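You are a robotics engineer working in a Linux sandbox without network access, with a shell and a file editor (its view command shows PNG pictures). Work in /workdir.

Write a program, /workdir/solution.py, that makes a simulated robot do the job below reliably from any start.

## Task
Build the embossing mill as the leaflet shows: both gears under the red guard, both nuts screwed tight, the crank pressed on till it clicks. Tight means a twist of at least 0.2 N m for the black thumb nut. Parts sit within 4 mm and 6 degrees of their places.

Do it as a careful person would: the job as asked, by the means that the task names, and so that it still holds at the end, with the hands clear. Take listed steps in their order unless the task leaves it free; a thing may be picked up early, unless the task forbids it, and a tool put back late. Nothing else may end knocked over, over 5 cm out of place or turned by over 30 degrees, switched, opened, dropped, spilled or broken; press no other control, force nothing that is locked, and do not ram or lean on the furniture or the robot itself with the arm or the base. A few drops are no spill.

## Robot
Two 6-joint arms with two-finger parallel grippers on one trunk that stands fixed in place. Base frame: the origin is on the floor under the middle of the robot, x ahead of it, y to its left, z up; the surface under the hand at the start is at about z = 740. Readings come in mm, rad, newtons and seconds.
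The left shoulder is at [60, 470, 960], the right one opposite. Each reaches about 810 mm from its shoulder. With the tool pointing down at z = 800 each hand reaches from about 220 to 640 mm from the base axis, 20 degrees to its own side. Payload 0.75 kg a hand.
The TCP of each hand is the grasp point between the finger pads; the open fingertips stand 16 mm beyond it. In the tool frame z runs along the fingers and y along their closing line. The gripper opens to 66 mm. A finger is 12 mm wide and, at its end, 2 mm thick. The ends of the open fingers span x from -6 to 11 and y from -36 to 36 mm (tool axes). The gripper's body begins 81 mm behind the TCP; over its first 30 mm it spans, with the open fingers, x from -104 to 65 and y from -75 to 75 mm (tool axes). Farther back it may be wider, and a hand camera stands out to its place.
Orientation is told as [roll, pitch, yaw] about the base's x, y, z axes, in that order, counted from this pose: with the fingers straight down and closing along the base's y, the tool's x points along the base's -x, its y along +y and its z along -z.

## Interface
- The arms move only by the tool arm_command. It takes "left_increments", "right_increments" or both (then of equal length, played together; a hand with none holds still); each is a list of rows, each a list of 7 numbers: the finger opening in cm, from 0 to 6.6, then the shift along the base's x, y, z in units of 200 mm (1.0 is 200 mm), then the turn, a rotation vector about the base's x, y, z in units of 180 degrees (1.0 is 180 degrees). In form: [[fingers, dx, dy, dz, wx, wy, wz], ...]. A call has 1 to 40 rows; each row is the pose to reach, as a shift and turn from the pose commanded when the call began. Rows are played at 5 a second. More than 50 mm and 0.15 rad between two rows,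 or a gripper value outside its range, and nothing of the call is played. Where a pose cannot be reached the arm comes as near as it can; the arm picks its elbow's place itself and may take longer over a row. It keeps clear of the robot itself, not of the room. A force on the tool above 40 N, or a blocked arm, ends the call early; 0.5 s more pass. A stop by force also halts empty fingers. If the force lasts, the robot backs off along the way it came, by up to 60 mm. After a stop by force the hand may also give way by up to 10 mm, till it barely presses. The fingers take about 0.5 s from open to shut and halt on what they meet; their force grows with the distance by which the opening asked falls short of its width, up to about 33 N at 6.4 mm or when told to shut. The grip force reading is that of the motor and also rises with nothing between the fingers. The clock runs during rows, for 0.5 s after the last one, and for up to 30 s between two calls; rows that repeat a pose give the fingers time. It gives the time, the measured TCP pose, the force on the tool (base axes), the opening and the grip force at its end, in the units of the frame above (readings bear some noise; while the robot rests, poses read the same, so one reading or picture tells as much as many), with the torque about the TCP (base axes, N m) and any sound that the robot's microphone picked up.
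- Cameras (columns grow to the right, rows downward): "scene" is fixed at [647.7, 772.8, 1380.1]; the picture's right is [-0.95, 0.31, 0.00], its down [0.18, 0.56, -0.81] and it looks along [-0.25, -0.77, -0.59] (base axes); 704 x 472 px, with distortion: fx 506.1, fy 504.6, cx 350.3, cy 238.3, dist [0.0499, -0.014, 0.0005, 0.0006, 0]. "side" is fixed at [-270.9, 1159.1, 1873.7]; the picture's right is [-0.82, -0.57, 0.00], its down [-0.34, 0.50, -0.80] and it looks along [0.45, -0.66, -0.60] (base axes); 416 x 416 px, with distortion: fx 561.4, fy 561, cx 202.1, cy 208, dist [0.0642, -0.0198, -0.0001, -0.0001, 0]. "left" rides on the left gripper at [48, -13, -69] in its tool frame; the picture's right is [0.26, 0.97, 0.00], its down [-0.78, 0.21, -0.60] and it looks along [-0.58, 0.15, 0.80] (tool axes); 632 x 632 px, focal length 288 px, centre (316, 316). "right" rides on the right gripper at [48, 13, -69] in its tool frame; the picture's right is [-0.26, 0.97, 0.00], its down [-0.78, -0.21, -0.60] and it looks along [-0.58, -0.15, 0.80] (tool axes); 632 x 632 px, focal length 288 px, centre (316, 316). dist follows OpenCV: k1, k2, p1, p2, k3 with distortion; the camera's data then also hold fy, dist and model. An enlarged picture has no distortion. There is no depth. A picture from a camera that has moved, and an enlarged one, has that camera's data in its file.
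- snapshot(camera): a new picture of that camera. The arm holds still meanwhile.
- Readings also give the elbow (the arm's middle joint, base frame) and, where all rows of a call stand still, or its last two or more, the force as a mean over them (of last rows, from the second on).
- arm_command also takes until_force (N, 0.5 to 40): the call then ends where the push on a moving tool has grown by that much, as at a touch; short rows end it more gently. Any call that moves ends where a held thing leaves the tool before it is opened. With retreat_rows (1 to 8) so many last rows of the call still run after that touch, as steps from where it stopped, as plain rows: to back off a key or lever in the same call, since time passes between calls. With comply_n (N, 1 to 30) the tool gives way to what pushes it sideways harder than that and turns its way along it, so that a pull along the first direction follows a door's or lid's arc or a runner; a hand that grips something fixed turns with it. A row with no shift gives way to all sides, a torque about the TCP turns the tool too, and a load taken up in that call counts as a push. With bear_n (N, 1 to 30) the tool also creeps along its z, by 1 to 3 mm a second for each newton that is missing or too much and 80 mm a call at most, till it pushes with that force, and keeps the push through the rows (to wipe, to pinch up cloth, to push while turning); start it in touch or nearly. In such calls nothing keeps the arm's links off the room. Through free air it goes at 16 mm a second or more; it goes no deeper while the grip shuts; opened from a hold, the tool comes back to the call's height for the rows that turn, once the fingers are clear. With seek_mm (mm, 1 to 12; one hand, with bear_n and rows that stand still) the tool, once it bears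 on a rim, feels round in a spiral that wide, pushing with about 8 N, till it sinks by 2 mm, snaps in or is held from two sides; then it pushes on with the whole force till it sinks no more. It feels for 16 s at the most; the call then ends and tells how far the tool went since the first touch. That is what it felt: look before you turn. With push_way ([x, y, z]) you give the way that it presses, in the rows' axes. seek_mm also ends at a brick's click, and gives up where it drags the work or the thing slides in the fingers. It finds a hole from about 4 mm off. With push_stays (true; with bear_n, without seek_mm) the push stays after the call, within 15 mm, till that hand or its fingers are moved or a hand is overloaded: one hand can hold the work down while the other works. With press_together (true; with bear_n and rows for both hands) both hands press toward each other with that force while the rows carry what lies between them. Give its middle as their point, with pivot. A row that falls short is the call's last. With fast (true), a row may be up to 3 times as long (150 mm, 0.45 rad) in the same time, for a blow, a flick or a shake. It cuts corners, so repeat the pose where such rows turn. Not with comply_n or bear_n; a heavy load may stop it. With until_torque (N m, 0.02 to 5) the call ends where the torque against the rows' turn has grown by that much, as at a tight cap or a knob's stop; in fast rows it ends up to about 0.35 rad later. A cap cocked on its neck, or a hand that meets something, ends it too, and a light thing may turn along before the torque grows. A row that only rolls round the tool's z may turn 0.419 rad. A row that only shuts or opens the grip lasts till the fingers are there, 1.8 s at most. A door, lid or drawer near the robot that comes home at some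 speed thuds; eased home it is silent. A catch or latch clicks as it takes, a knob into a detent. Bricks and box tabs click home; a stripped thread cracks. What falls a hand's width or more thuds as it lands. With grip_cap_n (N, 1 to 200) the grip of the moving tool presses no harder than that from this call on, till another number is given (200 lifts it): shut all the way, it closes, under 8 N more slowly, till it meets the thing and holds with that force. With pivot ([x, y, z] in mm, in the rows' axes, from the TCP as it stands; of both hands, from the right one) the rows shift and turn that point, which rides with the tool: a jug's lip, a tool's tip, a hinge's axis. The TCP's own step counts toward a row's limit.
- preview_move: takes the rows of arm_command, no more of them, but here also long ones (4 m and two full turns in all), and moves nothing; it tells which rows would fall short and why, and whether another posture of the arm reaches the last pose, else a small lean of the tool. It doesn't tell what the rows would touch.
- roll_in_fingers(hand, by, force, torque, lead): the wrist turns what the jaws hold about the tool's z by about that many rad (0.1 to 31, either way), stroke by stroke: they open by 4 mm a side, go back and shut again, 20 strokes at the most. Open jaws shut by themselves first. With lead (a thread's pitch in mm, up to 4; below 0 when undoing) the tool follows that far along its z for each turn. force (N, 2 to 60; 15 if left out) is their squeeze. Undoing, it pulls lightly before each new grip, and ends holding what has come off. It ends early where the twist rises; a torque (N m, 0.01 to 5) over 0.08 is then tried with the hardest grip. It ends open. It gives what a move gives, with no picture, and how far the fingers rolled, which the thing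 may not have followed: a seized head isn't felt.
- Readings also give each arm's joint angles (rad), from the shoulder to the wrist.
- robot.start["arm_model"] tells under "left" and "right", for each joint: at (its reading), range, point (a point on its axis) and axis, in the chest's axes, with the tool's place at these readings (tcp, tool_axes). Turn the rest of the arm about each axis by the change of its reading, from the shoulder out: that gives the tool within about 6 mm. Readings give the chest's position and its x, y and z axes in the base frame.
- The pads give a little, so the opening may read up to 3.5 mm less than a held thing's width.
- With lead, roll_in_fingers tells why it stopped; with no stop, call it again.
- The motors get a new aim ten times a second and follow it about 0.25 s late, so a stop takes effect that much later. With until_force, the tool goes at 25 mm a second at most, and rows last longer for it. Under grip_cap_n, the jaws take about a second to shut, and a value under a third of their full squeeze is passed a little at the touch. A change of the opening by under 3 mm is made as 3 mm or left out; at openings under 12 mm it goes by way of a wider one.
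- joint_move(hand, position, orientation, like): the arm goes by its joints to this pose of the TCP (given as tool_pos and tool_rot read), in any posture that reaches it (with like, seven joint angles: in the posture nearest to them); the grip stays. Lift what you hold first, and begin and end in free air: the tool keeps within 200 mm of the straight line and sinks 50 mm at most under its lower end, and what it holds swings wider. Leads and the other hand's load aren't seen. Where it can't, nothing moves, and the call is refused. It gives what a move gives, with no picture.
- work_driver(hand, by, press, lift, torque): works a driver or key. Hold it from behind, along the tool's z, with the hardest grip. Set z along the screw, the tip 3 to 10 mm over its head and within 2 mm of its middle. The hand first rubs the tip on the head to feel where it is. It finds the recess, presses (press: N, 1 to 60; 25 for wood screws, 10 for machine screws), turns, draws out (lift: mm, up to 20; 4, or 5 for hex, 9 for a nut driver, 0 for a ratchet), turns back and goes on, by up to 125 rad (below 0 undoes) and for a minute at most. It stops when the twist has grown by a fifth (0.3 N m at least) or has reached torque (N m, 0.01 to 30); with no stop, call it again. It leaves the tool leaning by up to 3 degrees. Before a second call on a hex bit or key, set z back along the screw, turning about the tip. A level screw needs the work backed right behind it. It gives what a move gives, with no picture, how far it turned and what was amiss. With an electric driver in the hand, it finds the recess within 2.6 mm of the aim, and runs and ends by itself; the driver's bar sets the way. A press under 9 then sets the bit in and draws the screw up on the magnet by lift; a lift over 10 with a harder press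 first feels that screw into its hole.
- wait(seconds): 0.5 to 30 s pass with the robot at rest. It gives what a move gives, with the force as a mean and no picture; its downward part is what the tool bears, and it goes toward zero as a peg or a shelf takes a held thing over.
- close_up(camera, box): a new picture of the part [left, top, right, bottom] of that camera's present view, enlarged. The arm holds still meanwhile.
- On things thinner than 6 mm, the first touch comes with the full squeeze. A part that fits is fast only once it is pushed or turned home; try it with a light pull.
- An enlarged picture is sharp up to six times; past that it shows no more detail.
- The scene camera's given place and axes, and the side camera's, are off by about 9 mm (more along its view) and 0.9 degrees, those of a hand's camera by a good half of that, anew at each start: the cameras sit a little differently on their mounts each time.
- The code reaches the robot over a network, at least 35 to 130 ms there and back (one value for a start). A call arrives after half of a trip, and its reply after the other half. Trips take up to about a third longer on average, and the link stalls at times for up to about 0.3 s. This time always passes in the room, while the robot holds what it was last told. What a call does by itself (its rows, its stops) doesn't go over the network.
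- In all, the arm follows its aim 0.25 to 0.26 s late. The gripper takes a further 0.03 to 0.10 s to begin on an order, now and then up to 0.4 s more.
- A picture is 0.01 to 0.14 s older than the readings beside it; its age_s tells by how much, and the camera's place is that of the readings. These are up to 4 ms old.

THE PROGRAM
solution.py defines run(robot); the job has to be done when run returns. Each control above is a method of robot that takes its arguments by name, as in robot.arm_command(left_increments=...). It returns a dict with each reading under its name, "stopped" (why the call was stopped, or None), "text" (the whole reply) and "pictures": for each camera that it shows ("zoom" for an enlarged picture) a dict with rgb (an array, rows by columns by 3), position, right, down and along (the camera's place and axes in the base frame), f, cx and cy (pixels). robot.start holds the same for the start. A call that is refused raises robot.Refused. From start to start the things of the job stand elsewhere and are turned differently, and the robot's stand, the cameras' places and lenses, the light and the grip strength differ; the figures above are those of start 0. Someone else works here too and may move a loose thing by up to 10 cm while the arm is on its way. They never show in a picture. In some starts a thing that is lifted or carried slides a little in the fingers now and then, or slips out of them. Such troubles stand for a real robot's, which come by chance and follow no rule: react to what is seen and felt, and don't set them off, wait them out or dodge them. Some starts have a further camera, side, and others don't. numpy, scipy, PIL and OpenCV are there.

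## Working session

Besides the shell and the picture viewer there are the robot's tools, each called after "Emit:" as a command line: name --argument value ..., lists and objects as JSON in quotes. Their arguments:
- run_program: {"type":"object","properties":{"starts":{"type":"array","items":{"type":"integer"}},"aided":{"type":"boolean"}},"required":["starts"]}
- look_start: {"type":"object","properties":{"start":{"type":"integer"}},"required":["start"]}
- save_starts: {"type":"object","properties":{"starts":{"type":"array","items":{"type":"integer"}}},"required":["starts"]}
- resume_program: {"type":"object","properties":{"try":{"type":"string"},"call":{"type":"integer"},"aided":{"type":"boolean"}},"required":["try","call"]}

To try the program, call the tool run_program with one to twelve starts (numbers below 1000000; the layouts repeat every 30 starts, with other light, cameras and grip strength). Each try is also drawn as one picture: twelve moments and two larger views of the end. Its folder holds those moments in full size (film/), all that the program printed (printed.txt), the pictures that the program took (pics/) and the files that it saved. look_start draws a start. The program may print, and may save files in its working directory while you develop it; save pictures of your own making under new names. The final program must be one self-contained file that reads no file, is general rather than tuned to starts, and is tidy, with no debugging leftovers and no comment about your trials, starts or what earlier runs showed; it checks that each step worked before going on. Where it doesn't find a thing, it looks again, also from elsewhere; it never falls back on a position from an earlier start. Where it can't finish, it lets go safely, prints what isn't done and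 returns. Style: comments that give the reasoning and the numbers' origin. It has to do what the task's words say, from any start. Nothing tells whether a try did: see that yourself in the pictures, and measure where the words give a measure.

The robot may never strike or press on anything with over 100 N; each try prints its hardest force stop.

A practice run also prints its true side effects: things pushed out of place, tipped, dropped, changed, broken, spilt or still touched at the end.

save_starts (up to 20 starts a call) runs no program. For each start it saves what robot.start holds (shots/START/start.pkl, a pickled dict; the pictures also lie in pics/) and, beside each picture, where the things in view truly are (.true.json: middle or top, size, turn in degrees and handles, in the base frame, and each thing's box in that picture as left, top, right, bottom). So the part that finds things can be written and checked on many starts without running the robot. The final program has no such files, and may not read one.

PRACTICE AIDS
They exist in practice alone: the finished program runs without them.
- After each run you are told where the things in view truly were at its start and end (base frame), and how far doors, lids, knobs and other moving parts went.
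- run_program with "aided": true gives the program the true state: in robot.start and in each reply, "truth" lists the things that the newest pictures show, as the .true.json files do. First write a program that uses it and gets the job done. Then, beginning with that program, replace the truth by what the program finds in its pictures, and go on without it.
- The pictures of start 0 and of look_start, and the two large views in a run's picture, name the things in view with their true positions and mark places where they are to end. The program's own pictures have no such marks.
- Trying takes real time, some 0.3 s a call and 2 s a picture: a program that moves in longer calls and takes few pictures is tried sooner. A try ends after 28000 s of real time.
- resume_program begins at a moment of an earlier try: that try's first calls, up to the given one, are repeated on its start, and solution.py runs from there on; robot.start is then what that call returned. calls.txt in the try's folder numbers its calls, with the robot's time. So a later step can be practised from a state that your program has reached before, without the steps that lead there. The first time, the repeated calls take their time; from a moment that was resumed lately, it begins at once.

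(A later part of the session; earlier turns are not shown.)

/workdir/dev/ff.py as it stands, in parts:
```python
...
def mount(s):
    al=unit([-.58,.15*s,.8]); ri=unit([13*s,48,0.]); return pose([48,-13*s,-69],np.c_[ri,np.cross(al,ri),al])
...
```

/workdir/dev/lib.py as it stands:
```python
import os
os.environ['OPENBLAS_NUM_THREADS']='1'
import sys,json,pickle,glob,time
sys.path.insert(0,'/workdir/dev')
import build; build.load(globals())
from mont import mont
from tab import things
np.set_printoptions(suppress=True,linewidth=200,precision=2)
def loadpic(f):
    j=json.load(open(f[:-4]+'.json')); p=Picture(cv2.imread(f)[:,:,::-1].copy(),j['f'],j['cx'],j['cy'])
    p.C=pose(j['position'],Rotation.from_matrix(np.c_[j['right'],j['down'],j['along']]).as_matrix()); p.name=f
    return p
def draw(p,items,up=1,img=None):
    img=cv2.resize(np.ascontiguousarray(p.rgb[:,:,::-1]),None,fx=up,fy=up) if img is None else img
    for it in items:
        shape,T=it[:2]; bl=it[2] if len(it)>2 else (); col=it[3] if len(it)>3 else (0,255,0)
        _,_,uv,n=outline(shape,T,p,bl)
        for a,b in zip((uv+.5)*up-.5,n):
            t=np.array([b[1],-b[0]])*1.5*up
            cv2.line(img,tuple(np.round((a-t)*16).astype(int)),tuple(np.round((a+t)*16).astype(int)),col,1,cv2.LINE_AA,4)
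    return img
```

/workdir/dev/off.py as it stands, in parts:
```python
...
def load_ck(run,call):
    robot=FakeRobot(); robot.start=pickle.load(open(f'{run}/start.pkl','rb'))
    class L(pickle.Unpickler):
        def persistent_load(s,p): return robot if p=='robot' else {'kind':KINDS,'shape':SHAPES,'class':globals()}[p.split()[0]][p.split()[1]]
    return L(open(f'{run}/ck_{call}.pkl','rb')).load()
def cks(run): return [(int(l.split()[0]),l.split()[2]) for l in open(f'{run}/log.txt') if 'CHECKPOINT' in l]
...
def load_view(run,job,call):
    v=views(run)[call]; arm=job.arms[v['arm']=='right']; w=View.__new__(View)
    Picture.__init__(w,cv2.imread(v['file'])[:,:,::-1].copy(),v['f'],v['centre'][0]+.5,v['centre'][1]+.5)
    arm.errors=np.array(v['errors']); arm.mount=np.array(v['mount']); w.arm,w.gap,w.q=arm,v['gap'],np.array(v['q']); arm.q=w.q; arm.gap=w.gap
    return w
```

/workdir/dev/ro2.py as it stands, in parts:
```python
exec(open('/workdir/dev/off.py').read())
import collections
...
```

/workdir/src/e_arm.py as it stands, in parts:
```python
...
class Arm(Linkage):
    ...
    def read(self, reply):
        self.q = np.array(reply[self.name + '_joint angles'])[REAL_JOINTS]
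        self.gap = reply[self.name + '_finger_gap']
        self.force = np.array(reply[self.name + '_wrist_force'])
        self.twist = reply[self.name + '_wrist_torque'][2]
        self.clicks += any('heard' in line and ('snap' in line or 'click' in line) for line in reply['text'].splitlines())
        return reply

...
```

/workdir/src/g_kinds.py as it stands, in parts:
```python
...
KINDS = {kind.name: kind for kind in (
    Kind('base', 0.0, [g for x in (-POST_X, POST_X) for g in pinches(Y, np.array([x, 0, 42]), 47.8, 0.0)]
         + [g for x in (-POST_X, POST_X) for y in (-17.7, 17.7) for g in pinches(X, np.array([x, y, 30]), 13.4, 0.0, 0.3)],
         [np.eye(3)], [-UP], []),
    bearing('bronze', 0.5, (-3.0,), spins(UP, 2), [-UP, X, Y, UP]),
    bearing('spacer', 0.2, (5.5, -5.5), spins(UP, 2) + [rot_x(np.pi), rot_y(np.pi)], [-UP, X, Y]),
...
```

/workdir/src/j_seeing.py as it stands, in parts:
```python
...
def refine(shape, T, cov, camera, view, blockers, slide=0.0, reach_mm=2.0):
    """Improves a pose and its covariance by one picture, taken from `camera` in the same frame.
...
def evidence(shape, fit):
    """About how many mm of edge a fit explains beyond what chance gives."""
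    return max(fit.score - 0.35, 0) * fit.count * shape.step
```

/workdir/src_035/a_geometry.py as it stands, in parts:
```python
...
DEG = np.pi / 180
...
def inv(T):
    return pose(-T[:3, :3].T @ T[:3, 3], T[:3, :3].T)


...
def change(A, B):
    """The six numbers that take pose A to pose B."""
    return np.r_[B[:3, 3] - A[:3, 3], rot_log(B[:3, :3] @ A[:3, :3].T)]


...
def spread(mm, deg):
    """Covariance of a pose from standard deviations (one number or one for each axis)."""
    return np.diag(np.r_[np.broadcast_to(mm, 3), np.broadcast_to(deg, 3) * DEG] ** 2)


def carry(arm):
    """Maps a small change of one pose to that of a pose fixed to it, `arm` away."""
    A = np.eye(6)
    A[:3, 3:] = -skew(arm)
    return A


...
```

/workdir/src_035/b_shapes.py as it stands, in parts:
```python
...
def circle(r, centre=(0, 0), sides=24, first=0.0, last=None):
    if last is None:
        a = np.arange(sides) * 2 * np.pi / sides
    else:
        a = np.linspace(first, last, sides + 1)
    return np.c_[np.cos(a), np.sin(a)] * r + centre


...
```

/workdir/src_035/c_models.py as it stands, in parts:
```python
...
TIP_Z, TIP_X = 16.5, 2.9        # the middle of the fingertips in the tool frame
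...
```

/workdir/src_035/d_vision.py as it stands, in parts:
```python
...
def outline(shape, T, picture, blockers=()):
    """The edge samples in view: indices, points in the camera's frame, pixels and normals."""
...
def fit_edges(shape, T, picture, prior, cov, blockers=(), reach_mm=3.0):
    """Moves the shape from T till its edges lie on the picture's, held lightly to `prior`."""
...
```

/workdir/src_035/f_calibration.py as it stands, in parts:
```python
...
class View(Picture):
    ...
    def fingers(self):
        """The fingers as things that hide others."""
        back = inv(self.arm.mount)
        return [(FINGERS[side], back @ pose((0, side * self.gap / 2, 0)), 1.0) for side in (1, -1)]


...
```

View /tmp/a.png

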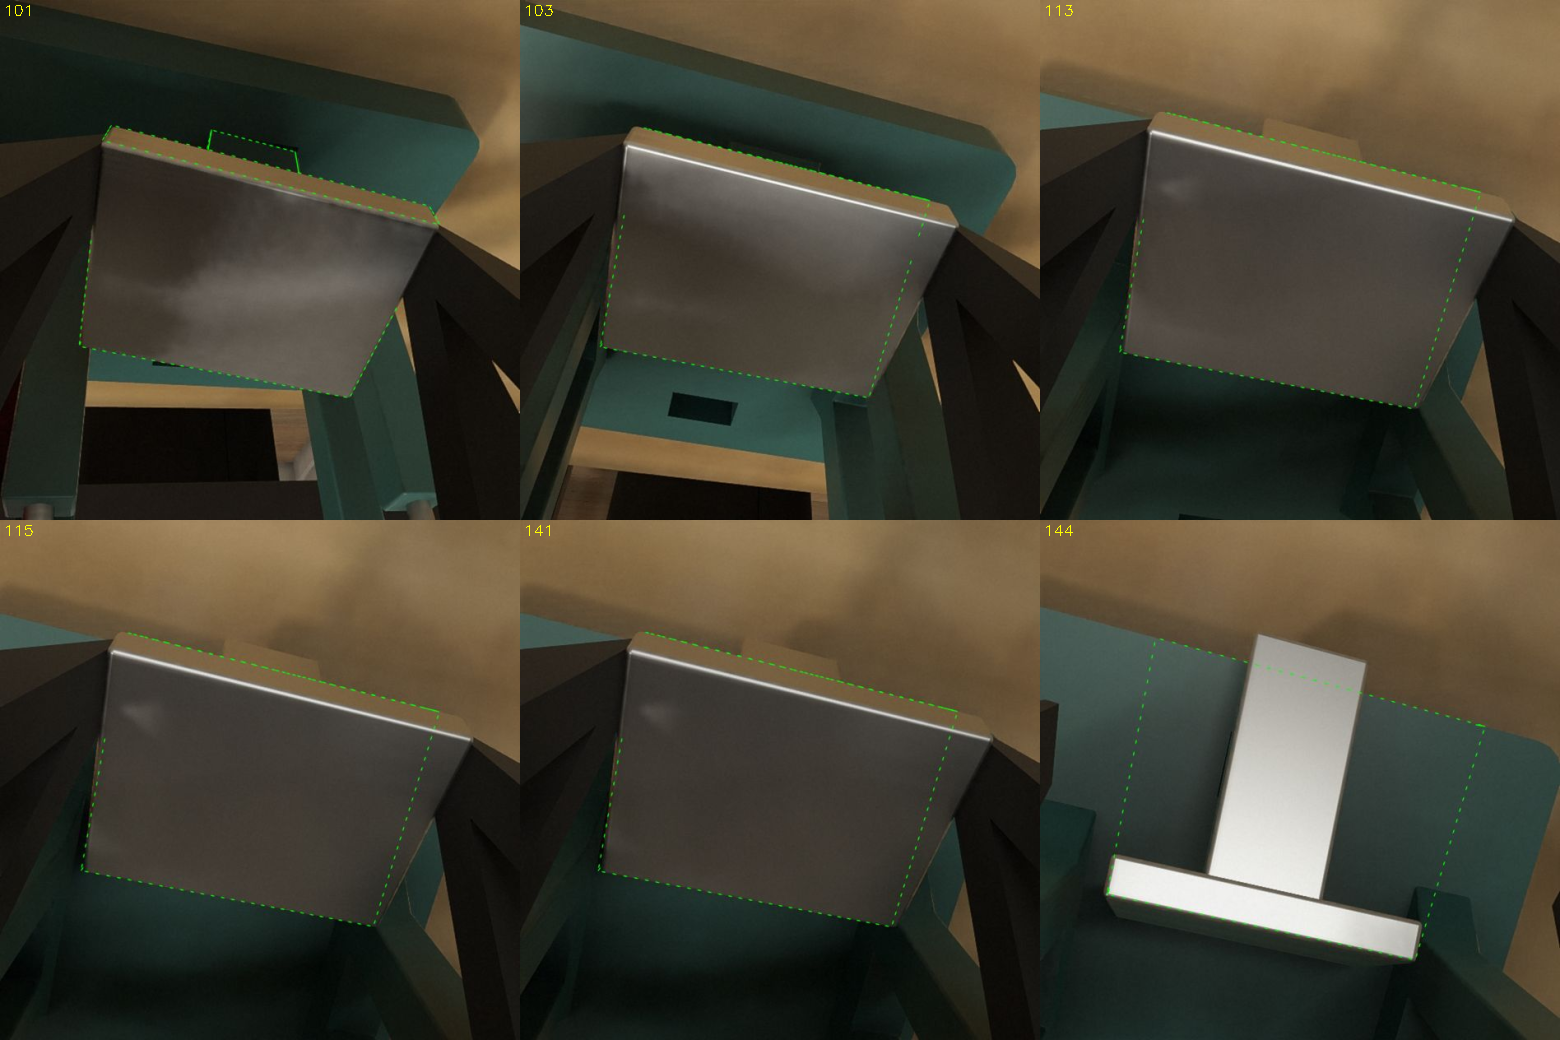

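```bash
cd /workdir; cat src/d_vision.py src/j_seeing.py
```

```text
# ----------------------------------------------------------------------------------------
# Pictures: fitting the edges of a shape to one picture. Poses here are in the camera's frame
# (x to the picture's right, y down, z along the view).
# ----------------------------------------------------------------------------------------

class Picture:
    """An undistorted picture with its lens data."""

    def __init__(self, rgb, f, cx, cy):
        self.rgb, self.f = rgb, float(f)
        self.centre = np.array([cx, cy]) - 0.5      # the given centre counts from a pixel's corner
        self.size = np.array(rgb.shape[1::-1])
        self._levels = {}

    def level(self, shrink):
        """The picture made smaller, in logarithms so that edges in dark parts count as well."""
        if shrink not in self._levels:
            image = self.rgb.astype(np.float32)
            if shrink > 1:
                image = cv2.resize(image, None, fx=1 / shrink, fy=1 / shrink, interpolation=cv2.INTER_AREA)
            self._levels[shrink] = np.log(cv2.GaussianBlur(image, (0, 0), 0.8 if shrink == 1 else 0.5) + 25)
        return self._levels[shrink]

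    def forget(self):
        self._levels.clear()

    def project(self, P):
        return P[..., :2] / np.maximum(P[..., 2:], 1.0) * self.f + self.centre

    def rays(self, uv):
        uv = (np.asarray(uv, float) - self.centre) / self.f
        return np.concatenate([uv, np.ones_like(uv[..., :1])], -1)

    def holds(self, uv, border=0):
        return ((uv >= border) & (uv <= self.size - 1 - border)).all(-1)

    def edge_strength(self, uv, normal, reach, shrink):
        """Colour change across each edge sample, at -reach to +reach small pixels from it."""
        steps = np.arange(-reach - 1, reach + 2)[None, :, None]
        line = ((uv + 0.5) / shrink - 0.5)[:, None] + normal[:, None] * steps
        side = (normal[:, ::-1] * (1.5, -1.5))[:, None]
        image = self.level(shrink)
        rows = [cv2.remap(image, (line + k * side).astype(np.float32), None, cv2.INTER_LINEAR,
                          borderMode=cv2.BORDER_REPLICATE) for k in (-1, 0, 1)]
        mean = sum(rows) / 3
        across = np.linalg.norm(mean[:, 2:] - mean[:, :-2], axis=2) / 2
        lengthwise = np.linalg.norm(rows[2] - rows[0], axis=2)[:, 1:-1] / 3
        return across, lengthwise


def outline(shape, T, picture, blockers=()):
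    """The edge samples in view: indices, points in the camera's frame, pixels and normals."""
    index = shape.visible_edges(inv(T)[:3, 3])
    P = apply(T, shape.points[index])
    keep = (P[:, 2] > 15) & picture.holds(picture.project(P), 3)
    for other, place, grow in blockers:
        if keep.any():
            back = inv(place)
            keep[keep] = ~other.hides(apply(back, P[keep]), back[:3, 3], grow)
    along = shape.along[index] @ T[:3, :3].T
    flat = along[:, :2] - P[:, :2] / P[:, 2:] * along[:, 2:]
    keep &= np.linalg.norm(flat, axis=1) > 0.2
    P, flat = P[keep], unit(flat[keep])
    return index[keep], P, picture.project(P), flat[:, ::-1] * (1, -1)


def edge_candidates(picture, uv, normal, reach, shrink):
    """The three clearest edges near each sample: offsets in pixels, and how sure each is."""
    across, lengthwise = picture.edge_strength(uv, normal, reach, shrink)
    left, mid, right = across[:, :-2], across[:, 1:-1], across[:, 2:]
    # 0.03 is the log change per pixel of wood grain and soft shadows; real edges are well above.
    sure = (mid ** 2 - 2 * lengthwise[:, 1:-1] ** 2).clip(0, None) / (mid ** 2 + 0.03 ** 2)
    sure = np.where((mid >= left) & (mid > right), sure * (0.6 + 0.4 * mid / (mid.max(1, keepdims=True) + 1e-9)), 0)
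    offset = np.arange(-reach + 1, reach) + ((left - right) / np.minimum(2 * (left - 2 * mid + right), -1e-9)).clip(-1, 1)
    best = np.argsort(-sure, axis=1)[:, :3]
    return np.take_along_axis(offset, best, 1) * shrink, np.take_along_axis(sure, best, 1)


class Fit:
    """A pose found in a picture: `info` is what the picture alone tells (inverse covariance)."""

    def __init__(self, T, info, score, count):
        self.T, self.info, self.score, self.count = T, info, score, count
        self.cov = None


def fit_edges(shape, T, picture, prior, cov, blockers=(), reach_mm=3.0):
    """Moves the shape from T till its edges lie on the picture's, held lightly to `prior`."""
    scale = picture.f / max(apply(T, shape.middle)[2], 30.0)
    held = np.linalg.inv(cov)
    finest = max(1.0, 0.12 * scale)
    sigma = max(reach_mm * scale / 2, finest)
    fit = Fit(T, np.zeros((6, 6)), 0.0, 0)
    last = 0
    while last < 2:
        last += sigma <= finest
        shrink = 4 if sigma > 10 else 2 if sigma > 4 or scale > 9 else 1
        index, P, uv, normal = outline(shape, T, picture, blockers)
        if len(index) < 8:
            return Fit(T, np.zeros((6, 6)), 0.0, 0)
        offset, sure = edge_candidates(picture, uv, normal, int(2.5 * sigma / shrink) + 3, shrink)
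        push = np.c_[normal, -(normal * P[:, :2]).sum(1) / P[:, 2]] * (picture.f / P[:, 2:])
        J = np.c_[push, np.cross(P - T[:3, 3], push)]
        start, d = change(prior, T), np.zeros(6)
        for _ in range(4):
            miss = offset - (J @ d)[:, None]
            near = sure * np.exp(-0.5 * (miss / sigma) ** 2)
            weight = near * near.max(1, keepdims=True) / (near.sum(1, keepdims=True) + 1e-9)
            # Neighbouring samples err alike, so each counts as a third of one.
            weight = weight / (3 * sigma ** 2)
            info = (J * weight.sum(1)[:, None]).T @ J
            d = np.linalg.solve(info + held, J.T @ (weight * offset).sum(1) - held @ start)
        T = nudge(T, d)
        fit = Fit(T, info, float(near.max(1).mean()), len(index))
        sigma = max(sigma * 0.6, finest)
    return fit


class EdgeMap:
    """For each pixel of a part of a picture, how well an edge of each of 12 directions fits."""

    def __init__(self, picture, centre, half, shrink):
        self.shrink = shrink
        n = int(half / shrink) + 1
        self.corner = np.round((centre + 0.5) / shrink - 0.5).astype(int) - n
        M = np.float32([[1, 0, -self.corner[0]], [0, 1, -self.corner[1]]])
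        image = cv2.warpAffine(picture.level(shrink), M, (2 * n + 1, 2 * n + 1), borderMode=cv2.BORDER_REPLICATE)
        gx, gy = (cv2.Scharr(image, -1, *d) / 32 for d in ((1, 0), (0, 1)))
        xx, yy, xy = (gx * gx).sum(2), (gy * gy).sum(2), (gx * gy).sum(2)
        angle = np.arctan2(2 * xy, xx - yy)
        energy = np.hypot(xx - yy, 2 * xy)
        crest = energy / (cv2.dilate(energy, np.ones((3, 3))) + 1e-9)
        strength = energy / (energy + 0.045 ** 2) * crest
        self.maps = np.empty((12,) + energy.shape, np.float32)
        for k in range(12):
            match = strength * np.exp(5 * (np.cos(angle - k * np.pi / 6) - 1))
            self.maps[k] = cv2.GaussianBlur(cv2.dilate(match, np.ones((2, 2))), (0, 0), 0.8)
        self.maps -= 0.5 * self.maps.mean(0)

    def scan(self, uv, normal, reach):
        """Mean fit of the samples for every shift up to `reach` small pixels."""
        cell = np.round((uv + 0.5) / self.shrink).astype(int) - self.corner - reach
        turn = np.round(np.arctan2(normal[:, 1], normal[:, 0]) * 12 / np.pi).astype(int) % 12
        windows = np.lib.stride_tricks.sliding_window_view(self.maps, (2 * reach + 1,) * 2, (1, 2))
        ok = ((cell >= 0) & (cell < windows.shape[1])).all(1)
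        return windows[turn[ok], cell[ok, 1], cell[ok, 0]].sum(0) / max(len(uv), 1)


def search(shape, guesses, picture, reach_mm, blockers=(), keep=3):
    """Slides each guessed pose over the picture; gives the best few as (match, pose)."""
    middle = np.mean([apply(T, shape.middle) for T in guesses], 0)
    scale = picture.f / max(middle[2], 30.0)
    # The shape is matched at about 25 to 50 small pixels from its middle to its rim.
    shrink = int(np.clip(round(scale * min(shape.radius / 24, 1.6)), 1, 8))
    reach = int(reach_mm * scale / shrink) + 1
    edges = EdgeMap(picture, picture.project(middle), min((1.5 * shape.radius + reach_mm + 8) * scale, 900), shrink)
    found = []
    for T in guesses:
        _, _, uv, normal = outline(shape, T, picture, blockers)
        if len(uv) < 8:
            continue
        thin = slice(None, None, len(uv) // 130 + 1)
        match = edges.scan(uv[thin], normal[thin], reach)
        v, u = np.unravel_index(match.argmax(), match.shape)
        at = apply(T, shape.middle)
        R = rot_exp(np.cross(unit(at), unit(picture.rays(picture.project(at) + np.array([u - reach, v - reach]) * shrink))))
        found.append((float(match[v, u]), pose(R=R) @ T))
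    return sorted(found, key=lambda m: -m[0])[:keep]
# ----------------------------------------------------------------------------------------
# Finding a part's pose in the hand cameras' pictures.
# ----------------------------------------------------------------------------------------

SCATTER = np.random.default_rng(0).standard_normal((30, 6))


def screens(view, target, things):
    """The fingers, the stand and the other things that may hide some of `target`, in the camera's frame."""
    back = inv(view.camera())
    aim = apply(back, target.centre())
    found = view.fingers() + [(STAND, back, 3.0)]
    for thing in things:
        at = apply(back, thing.centre())
        nearest = aim * np.clip(at @ aim / (aim @ aim), 0, 1)
        if thing is not target and norm(at - nearest) < thing.shape.radius + target.shape.radius:
            found.append((thing.shape, back @ thing.T, 0.3))
    return found


def refine(shape, T, cov, camera, view, blockers, slide=0.0, reach_mm=2.0):
    """Improves a pose and its covariance by one picture, taken from `camera` in the same frame.

    With `slide` the shape is also sought that many mm to the sides, turned as `cov` allows.
    Gives the fit, with its pose in that frame and the covariance as `cov`.
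    """
    back = inv(camera)
    R = turned(back[:3, :3])
    prior, cov = back @ T, R @ cov @ R.T
    held = np.linalg.inv(cov)
    starts = [prior]
    if slide:
        guesses = [prior] + [nudge(prior, d) for d in SCATTER @ np.linalg.cholesky(cov).T]
        starts += [S for _, S in search(shape, guesses, view, slide, blockers, keep=4)]

    def merit(fit):
        d = change(prior, fit.T)
        return fit.score - 0.002 * d @ held @ d

    fit = max((fit_edges(shape, S, view, prior, cov, blockers, reach_mm) for S in starts), key=merit)
    # Highlights and shadows make false edges close to the true ones, so a poor fit is shaken.
    for d in SCATTER[:12] @ np.linalg.cholesky(cov).T / 2:
        if slide and 0.25 < fit.score < 0.62:
            fit = max(fit, fit_edges(shape, nudge(fit.T, d), view, prior, cov, blockers, 1.2), key=merit)
    fit.T, fit.cov = camera @ fit.T, R.T @ np.linalg.inv(held + fit.info) @ R
    return fit


def other_way_up(kind, fit, camera, view, blockers):
    """A fit of the part turned end for end, if that explains clearly more of the picture."""
    if kind.flip is not None:
        other = refine(kind.shape, fit.T @ kind.flip, spread(1, 1), camera, view, blockers)
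        note('  flip', kind.name, round(fit.score, 2), fit.count, round(other.score, 2), other.count, round(evidence(kind.shape, other) / (evidence(kind.shape, fit) + 1e-6), 2))
        if other.score > kind.clear and evidence(kind.shape, other) > 1.12 * evidence(kind.shape, fit) + 12:
            return other
    return None


def lying_poses(kind, down, lean):
    """The part lying that way down at every heading that differs, and tipped by `lean` degrees
    to every side, as when it rests on a mat's edge."""
    same = sum(R @ down @ down > 0.99 for R in kind.turns)
    count = 1 if same > 2 else (24 if kind.shape.radius < 35 or lean else 48) // same
    sides = spins(UP, 4 + lean // 4) if lean else [np.eye(3)]
    return [pose(R=rot_exp(side[0] * lean * DEG)) @ kind.resting(down, 2 * np.pi * k / count / same)
            for k in range(count) for side in sides]


def find(kind, view, at, reach_mm, blockers):
    """Seeks a part in each of its ways of lying, with its middle near the ray through `at`, a
    point of the face on which it lies. Gives (odds, pose, cov) for the few likeliest."""
    camera, shape = view.camera(), kind.shape
    ray, R = unit(at - camera[:3, 3]), turned(camera[:3, :3])
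    found = []
    for (rank, down), lean in itertools.product(enumerate(kind.rests), kind.leans):
        guesses = []
        for T in lying_poses(kind, down, lean):
            middle = apply(T, shape.middle)
            height = middle[2] - apply(T, shape.corners)[:, 2].min()
            guesses.append(inv(camera) @ shifted(T, at + ray * height / ray[2] - middle))
        # Parts mostly lie level and the usual way up; a roller's cradle lifts it by 6 mm more.
        odds = (1.0 if rank == 0 else 0.9) * (0.85 if lean else 1.0)
        cov = spread((4, 4, 5), (7, 7, 7) if lean else (1.5, 1.5, 4))
        for _, S in search(shape, guesses, view, reach_mm, blockers, keep=3):
            fit = fit_edges(shape, S, view, S, R.T @ cov @ R, blockers, 2.5)
            after = R @ np.linalg.inv(R.T @ np.linalg.inv(cov) @ R + fit.info) @ R.T
            found.append((odds * evidence(shape, fit), odds, camera @ fit.T, after))
    kept = []
    for merit, odds, T, cov in sorted(found, key=lambda result: -result[0]):
        if merit > 0 and all(kind.apart(T, other) > 2.5 for _, other, _ in kept):
            kept.append((odds, T, cov))
    return kept[:4]


def gear_first(T, view):
    """A roller's edges hardly tell its ends apart, but the gear's teeth make the picture busy."""
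    ring = np.vstack([np.insert(circle(r, sides=40), 0, x, 1) for r in (12, 14, 16) for x in (-65, -63, -61)])
    image = view.level(1)[..., 1]
    slope = np.hypot(cv2.Scharr(image, -1, 1, 0), cv2.Scharr(image, -1, 0, 1))
    ways, busy = [T, T @ pose(R=rot_z(np.pi))], []
    for way in ways:
        P = apply(inv(view.camera()) @ way, ring)
        keep = view.holds(view.project(P), 1)
        for shape, place, grow in view.fingers():
            keep &= ~shape.hides(apply(inv(place), P), inv(place)[:3, 3], grow)
        u, v = view.project(P[keep]).round().astype(int).T
        # An end that doesn't show counts as halfway between a gear (1 to 2) and a mat (0.2 to 0.5).
        busy.append(np.median(slope[v, u]) if keep.mean() > 0.3 else 0.7)
    return ways[int(busy[1] > 1.5 * busy[0])]


def evidence(shape, fit):
    """About how many mm of edge a fit explains beyond what chance gives."""
    return max(fit.score - 0.35, 0) * fit.count * shape.step
```

```bash
cd /workdir; ls -d runs/*/pics | tr '\n' ' '; cat dev/off.py; for k in bronze steel spacer brass white plate nut guard table crank; do echo -n "$k: "; grep -h -B1 " SITS" runs/03[0-6]_*/log.txt | grep " see $k" | awk '{print $4}' | sort -n | awk '{a[NR]=$1} END{print NR, a[1],a[2],a[3],a[int(NR*0.05)+1],a[int(NR*0.15)+1],a[int(NR/2)],a[NR]}'; done
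```

```text
runs/035_start180/pics runs/035_start182/pics runs/035_start183/pics runs/035_start184/pics runs/035_start188/pics runs/035_start190/pics runs/035_start191/pics runs/035_start192/pics runs/035_start200/pics runs/035_start205/pics runs/036_start180/pics runs/036_start183/pics runs/036_start184/pics runs/036_start190/pics runs/036_start191/pics runs/036_start192/pics runs/036_start193/pics runs/036_start194/pics runs/036_start203/pics runs/036_start205/pics # offline access to a run: checkpoints and views
exec(open('/workdir/dev/lib.py').read())
def note(*a,**k): pass
class FakeRobot:
    Refused=RuntimeError
def load_ck(run,call):
    robot=FakeRobot(); robot.start=pickle.load(open(f'{run}/start.pkl','rb'))
    class L(pickle.Unpickler):
        def persistent_load(s,p): return robot if p=='robot' else {'kind':KINDS,'shape':SHAPES,'class':globals()}[p.split()[0]][p.split()[1]]
    return L(open(f'{run}/ck_{call}.pkl','rb')).load()
def cks(run): return [(int(l.split()[0]),l.split()[2]) for l in open(f'{run}/log.txt') if 'CHECKPOINT' in l]
_V={}
def views(run):
    if run not in _V:
        V=[json.loads(l) for l in open(f'{run}/views.txt')]
        files=sorted(glob.glob(f'{run}/pics/*.json'),key=lambda f:int(os.path.basename(f).split('_')[0]))
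        files=[f for f in files if not os.path.basename(f).startswith('000')]; V=V[len(V)-len(files):]; out={}
        for v,f in zip(V,files): v['file']=f[:-5]+'.png'; out[v['c']]=v
        _V[run]=out
    return _V[run]
def load_view(run,job,call):
    v=views(run)[call]; arm=job.arms[v['arm']=='right']; w=View.__new__(View)
    Picture.__init__(w,cv2.imread(v['file'])[:,:,::-1].copy(),v['f'],v['centre'][0]+.5,v['centre'][1]+.5)
    arm.errors=np.array(v['errors']); arm.mount=np.array(v['mount']); w.arm,w.gap,w.q=arm,v['gap'],np.array(v['q']); arm.q=w.q; arm.gap=w.gap
    return w
bronze: 34 0.52 0.54 0.54 0.54 0.55 0.61 0.7
steel: 17 0.56 0.6 0.6 0.56 0.6 0.62 0.72
spacer: 32 0.53 0.54 0.56 0.54 0.56 0.64 0.76
brass: 16 0.53 0.55 0.56 0.53 0.56 0.59 0.7
white: 31 0.61 0.61 0.63 0.61 0.65 0.74 0.85
plate: 24 0.74 0.76 0.78 0.76 0.78 0.83 0.85
nut: 47 0.44 0.44 0.47 0.47 0.51 0.58 0.67
guard: 29 0.77 0.78 0.8 0.78 0.81 0.82 0.92
table: 69 0.43 0.5 0.56 0.66 0.69 0.77 0.95
crank: 27 0.36 0.39 0.39 0.39 0.49 0.58 0.72
```

```bash
cd /workdir; grep -B1 " SITS" runs/03[0-6]_*/log.txt | grep " see table" | awk '$4<0.67' | cut -c1-160; python3 - <<'E'
import re,glob
for f in sorted(glob.glob('runs/03[4-6]_*/log.txt')):
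    kind='';prev=None
    for l in open(f):
        if ' PLAN ' in l or ' CLEAR ' in l: kind=l.split()[2]; prev=None
        m=re.match(r'(\d+) held ([\d.]+) (\d+) \[(.*?)\] \[(.*?)\] ([\d.]+) (#\d+)',l)
        if m:
            d=[float(x) for x in m[4].split()]; r=[float(x) for x in m[5].split()]
            if prev is not None and (max(map(abs,d))>3 or max(map(abs,r))>5): print(f[5:17],m[1],kind,prev,'->',m[2],m[3],d,r,m[6],m[7])
            prev=m[2]
E
```

```text
runs/030_start117/log.txt-781 see table 0.66 152 [ 0.3  0.6 -0.8] [ 0.4 -0.2  0.0] [261.4  11.6 744.0] #341
runs/035_start191/log.txt-873 see table 0.66 144 [ 1.5 -0.1 -0.4] [-0.0 -1.8  0.0] [383.3  15.6 744.4] #354
runs/035_start192/log.txt-801 see table 0.56 136 [-5.4  0.4  1.9] [ 0.7 -1.8 -0.2] [364.4   0.3 746.7] #332
runs/035_start192/log.txt-809 see table 0.43 185 [-5.7  1.5  0.4] [ 0.6 -1.9 -0.2] [364.5   1.4 745.2] #336
runs/036_start192/log.txt-354 see table 0.5 107 [-0.5  0.4 -4.9] [ 0.6 -3.0  0.1] [379.4  27.9 739.9] #144
035_start180 696 table 0.75 -> 0.72 3 [-4.2, 0.2, -1.5] [-0.2, -4.1, -0.3] 57.4 #276
035_start180 799 table 0.74 -> 0.76 0 [-3.2, -0.3, -1.0] [0.2, -3.2, 0.1] 57.4 #352
035_start182 738 table 0.75 -> 0.82 0 [1.7, -0.2, 4.9] [0.3, 4.2, 0.1] 57.1 #286
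035_start184 724 guard 0.67 -> 0.75 3 [6.9, 7.6, 3.1] [-3.8, 4.7, -2.9] 49.7 #265
035_start184 742 guard 0.49 -> 0.47 0 [-5.7, 0.2, 0.1] [-0.1, -3.5, 0.4] 49.1 #272
035_start184 755 guard 0.52 -> 0.64 0 [-5.0, -0.3, -6.2] [0.2, -4.8, 0.1] 49.1 #285
035_start184 762 guard 0.65 -> 0.68 10 [-18.6, 0.1, -8.5] [0.1, -11.9, 0.0] 49.1 #291
035_start184 768 guard 0.75 -> 0.77 3 [-2.9, -1.0, -5.1] [1.1, -1.7, -0.6] 49.1 #295
035_start191 717 guard 0.89 -> 0.86 10 [9.8, -0.5, 10.5] [0.5, 8.2, 0.1] 49.2 #272
035_start191 795 table 0.67 -> 0.61 3 [6.7, -0.1, 1.7] [0.5, 6.7, 0.0] 57.3 #304
035_start191 810 table 0.68 -> 0.65 10 [-37.5, -1.8, -1.0] [2.0, -34.3, 0.4] 57.3 #318
035_start191 812 table 0.65 -> 0.58 10 [-6.4, -0.6, -6.7] [0.3, -3.0, 0.1] 57.3 #320
035_start192 768 table 0.63 -> 0.8 0 [-4.1, 0.7, 1.4] [-0.5, -3.3, -0.3] 57.2 #301
035_start192 788 table 0.78 -> 0.75 10 [-21.9, 0.1, 2.6] [-0.3, -19.5, -0.2] 57.2 #321
035_start192 790 table 0.75 -> 0.61 10 [-4.2, 0.2, -5.4] [-0.1, -2.2, -0.2] 57.2 #323
035_start205 358 spacer 0.64 -> 0.69 3 [-5.3, -0.5, 3.4] [2.2, -19.6, 0.9] 28.8 #127
035_start205 495 plate 0.81 -> 0.79 0 [1.2, 0.0, 5.4] [-0.0, 0.3, -0.0] 49.6 #215
035_start205 733 table 0.75 -> 0.66 0 [3.4, -0.4, -1.6] [0.3, 2.7, 0.2] 57.4 #303
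035_start205 735 table 0.66 -> 0.78 0 [-3.5, 0.5, 1.6] [-0.5, -2.8, -0.2] 57.4 #305
035_start205 833 crank 0.61 -> 0.23 10 [4.7, -0.6, 0.2] [-1.4, -4.2, 2.9] 18.0 #363
036_start180 289 table 0.77 -> 0.75 0 [-3.8, -0.5, -1.2] [0.5, -3.7, 0.2] 57.4 #88
036_start184 294 guard 0.92 -> 0.94 0 [-0.8, 0.3, 3.6] [-0.4, -0.4, -0.3] 49.1 #67
036_start190 310 table 0.6 -> 0.65 0 [3.7, 0.2, 1.0] [-0.1, 3.7, 0.0] 57.2 #106
036_start191 197 table 0.78 -> 0.73 3 [4.3, 0.8, 5.0] [0.0, 3.8, -0.4] 57.3 #40
036_start191 298 guard 0.83 -> 0.82 0 [-1.7, 0.5, 6.0] [0.3, 0.3, -0.6] 48.8 #71
036_start191 358 guard 0.88 -> 0.86 0 [-3.1, -0.2, 1.2] [0.3, -2.4, 0.2] 49.0 #105
036_start191 374 table 0.69 -> 0.6 0 [3.3, -0.8, 0.6] [0.4, 3.2, 0.3] 57.3 #114
036_start192 312 table 0.75 -> 0.73 10 [-24.1, -0.1, 3.6] [-0.0, -21.4, -0.2] 57.2 #103
036_start194 324 table 0.7 -> 0.64 3 [5.5, 0.1, 0.4] [-0.1, 5.1, -0.5] 57.1 #99
036_start194 379 table 0.74 -> 0.61 10 [3.3, 0.6, 1.5] [-1.0, 3.7, -0.4] 57.1 #151
036_start194 469 table 0.64 -> 0.74 0 [-3.2, -0.2, 1.5] [0.1, -2.2, 0.2] 57.1 #228
036_start194 485 table 0.65 -> 0.65 0 [4.3, -0.0, -0.6] [0.2, 3.8, -0.4] 57.1 #233
036_start194 558 table 0.77 -> 0.75 0 [3.7, -0.2, 1.8] [0.3, 3.8, -0.0] 57.1 #305
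036_start203 229 table 0.69 -> 0.7 3 [0.0, 0.2, 4.0] [-0.4, -0.9, -0.5] 57.2 #49
036_start205 218 guard 0.88 -> 0.81 0 [-3.2, 0.1, 3.3] [-0.0, -2.9, 0.1] 49.0 #40
```

```bash
cd /workdir; cat > dev/hj1.py <<'E'
exec(open('/workdir/dev/off.py').read())
kind=KINDS['table']
def hold_at(run,job,call):
    v=load_view(run,job,call); arm=v.arm; best=None
    for G,w in zip(kind.grips,kind.widths):
        if w==58 and G[2,2]<-0.6 and G[0,1]>0:
            H=inv(G)
            f=fit_edges(kind.shape,inv(arm.mount)@H,v,inv(arm.mount)@H,spread(2,2),v.fingers(),3)
            if not best or evidence(kind.shape,f)>evidence(kind.shape,best): best=f
    return arm.mount@best.T,best
ims=[]
for run,ck,c0,c1 in (('runs/036_start192',259,310,312),('runs/035_start192',None,786,788),('runs/035_start191',None,808,810)):
    job=load_ck(run,ck or cks(run)[0][0])
    H,f=hold_at(run,job,c0); print(run,round(f.score,2),f.count)
    v=load_view(run,job,c1); arm=v.arm
    pinch = carry(H[:3, 3] - (TIP_X, 0, TIP_Z - 2))
    for slide,doubt in ((0,1),(3,1),(10,3)):
        cov = pinch @ spread((2 * doubt, 0.4, 2 * doubt), (1.5, 5 * doubt, 1.5)) @ pinch.T
        fit = refine(kind.shape, H, cov, arm.mount, v, v.fingers(), slide)
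        print('  ',slide,round(fit.score,2),fit.count,round(fit.score*fit.count),np.round(change(H,fit.T)[:3],1),np.round(change(H,fit.T)[3:]/DEG,1))
        if slide in(0,10):
            img=np.ascontiguousarray(v.rgb[:,:,::-1]); img=(255*(img/255.)**0.6).astype(np.uint8); _,_,uv,n=outline(kind.shape,inv(arm.mount)@fit.T,v,v.fingers())
            for p in uv: cv2.circle(img,tuple(np.round(p).astype(int)),1,(0,255,0),-1)
            ims.append(cv2.resize(img,(520,520)))
cv2.imwrite('/tmp/a.png',np.hstack([np.vstack(ims[k:k+2]) for k in (0,2,4)]))
E
python3 dev/hj1.py
```

```text
Traceback (most recent call last):
  File "/workdir/dev/hj1.py", line 13, in <module>
    job=load_ck(run,ck or cks(run)[0][0])
  File "<string>", line 10, in load_ck
AttributeError: Can't get attribute 'Refused' on <module '__main__' from '/workdir/dev/hj1.py'>
```

View /tmp/a.png

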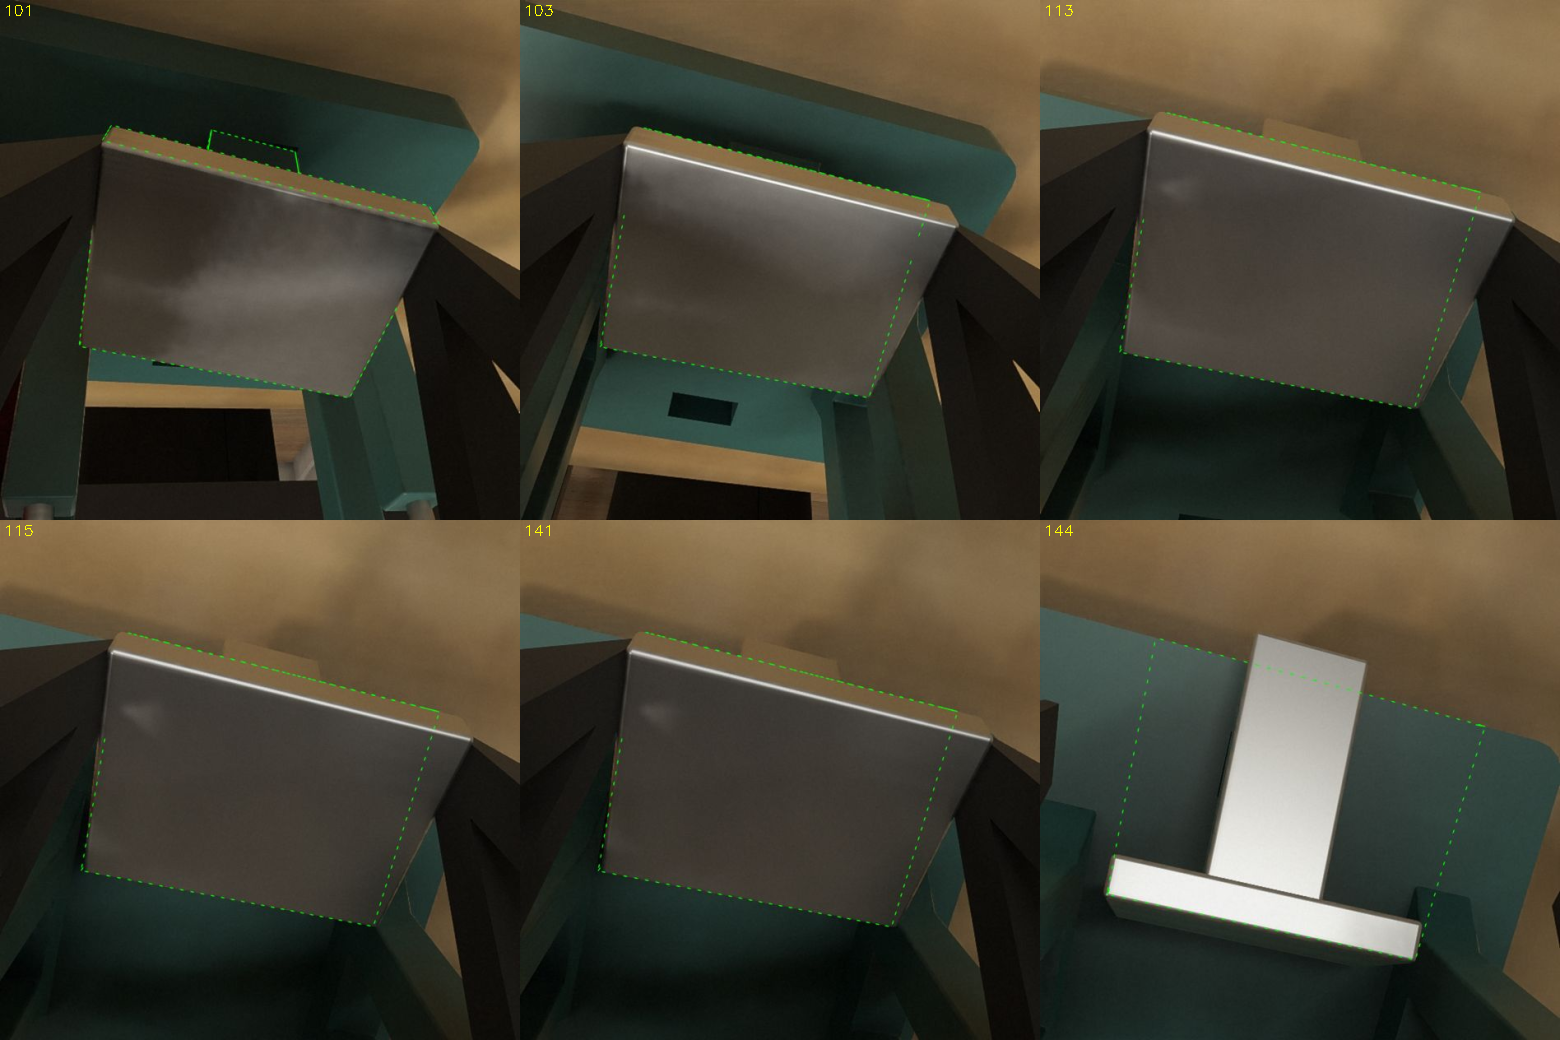

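```bash
cd /workdir; sed -i 's/^class FakeRobot:/class Refused(Exception): pass\nclass FakeRobot:/' dev/off.py; python3 dev/hj1.py && echo ok
```

```text
runs/036_start192 0.74 151
   0 0.59 151 89 [ 0.2 -0.4 -0.7] [ 0.4 -0.   0.3]
   3 0.64 148 95 [-0.9 -0.2 -0.2] [ 0.2 -0.9  0.1]
   10 0.73 126 92 [-24.   -0.1   3.5] [  0.  -21.4  -0.1]
runs/035_start192 0.61 121
   0 0.56 119 67 [-0.  -0.3 -1. ] [ 0.2 -0.4  0. ]
   3 0.73 124 90 [-3.7 -0.9  8.8] [1.2 0.2 0.4]
   10 0.73 124 91 [-4.2 -0.9  8.8] [ 1.2 -0.3  0.5]
runs/035_start191 0.55 181
   0 0.52 173 91 [ 1.5  0.2 -0.9] [-0.5  1.1 -0.3]
   3 0.52 174 91 [ 1.5  0.1 -0.9] [-0.4  1.1 -0.2]
   10 0.61 129 79 [-48.5   0.7  -2.1] [ -0.8 -38.7   0.3]
ok
```

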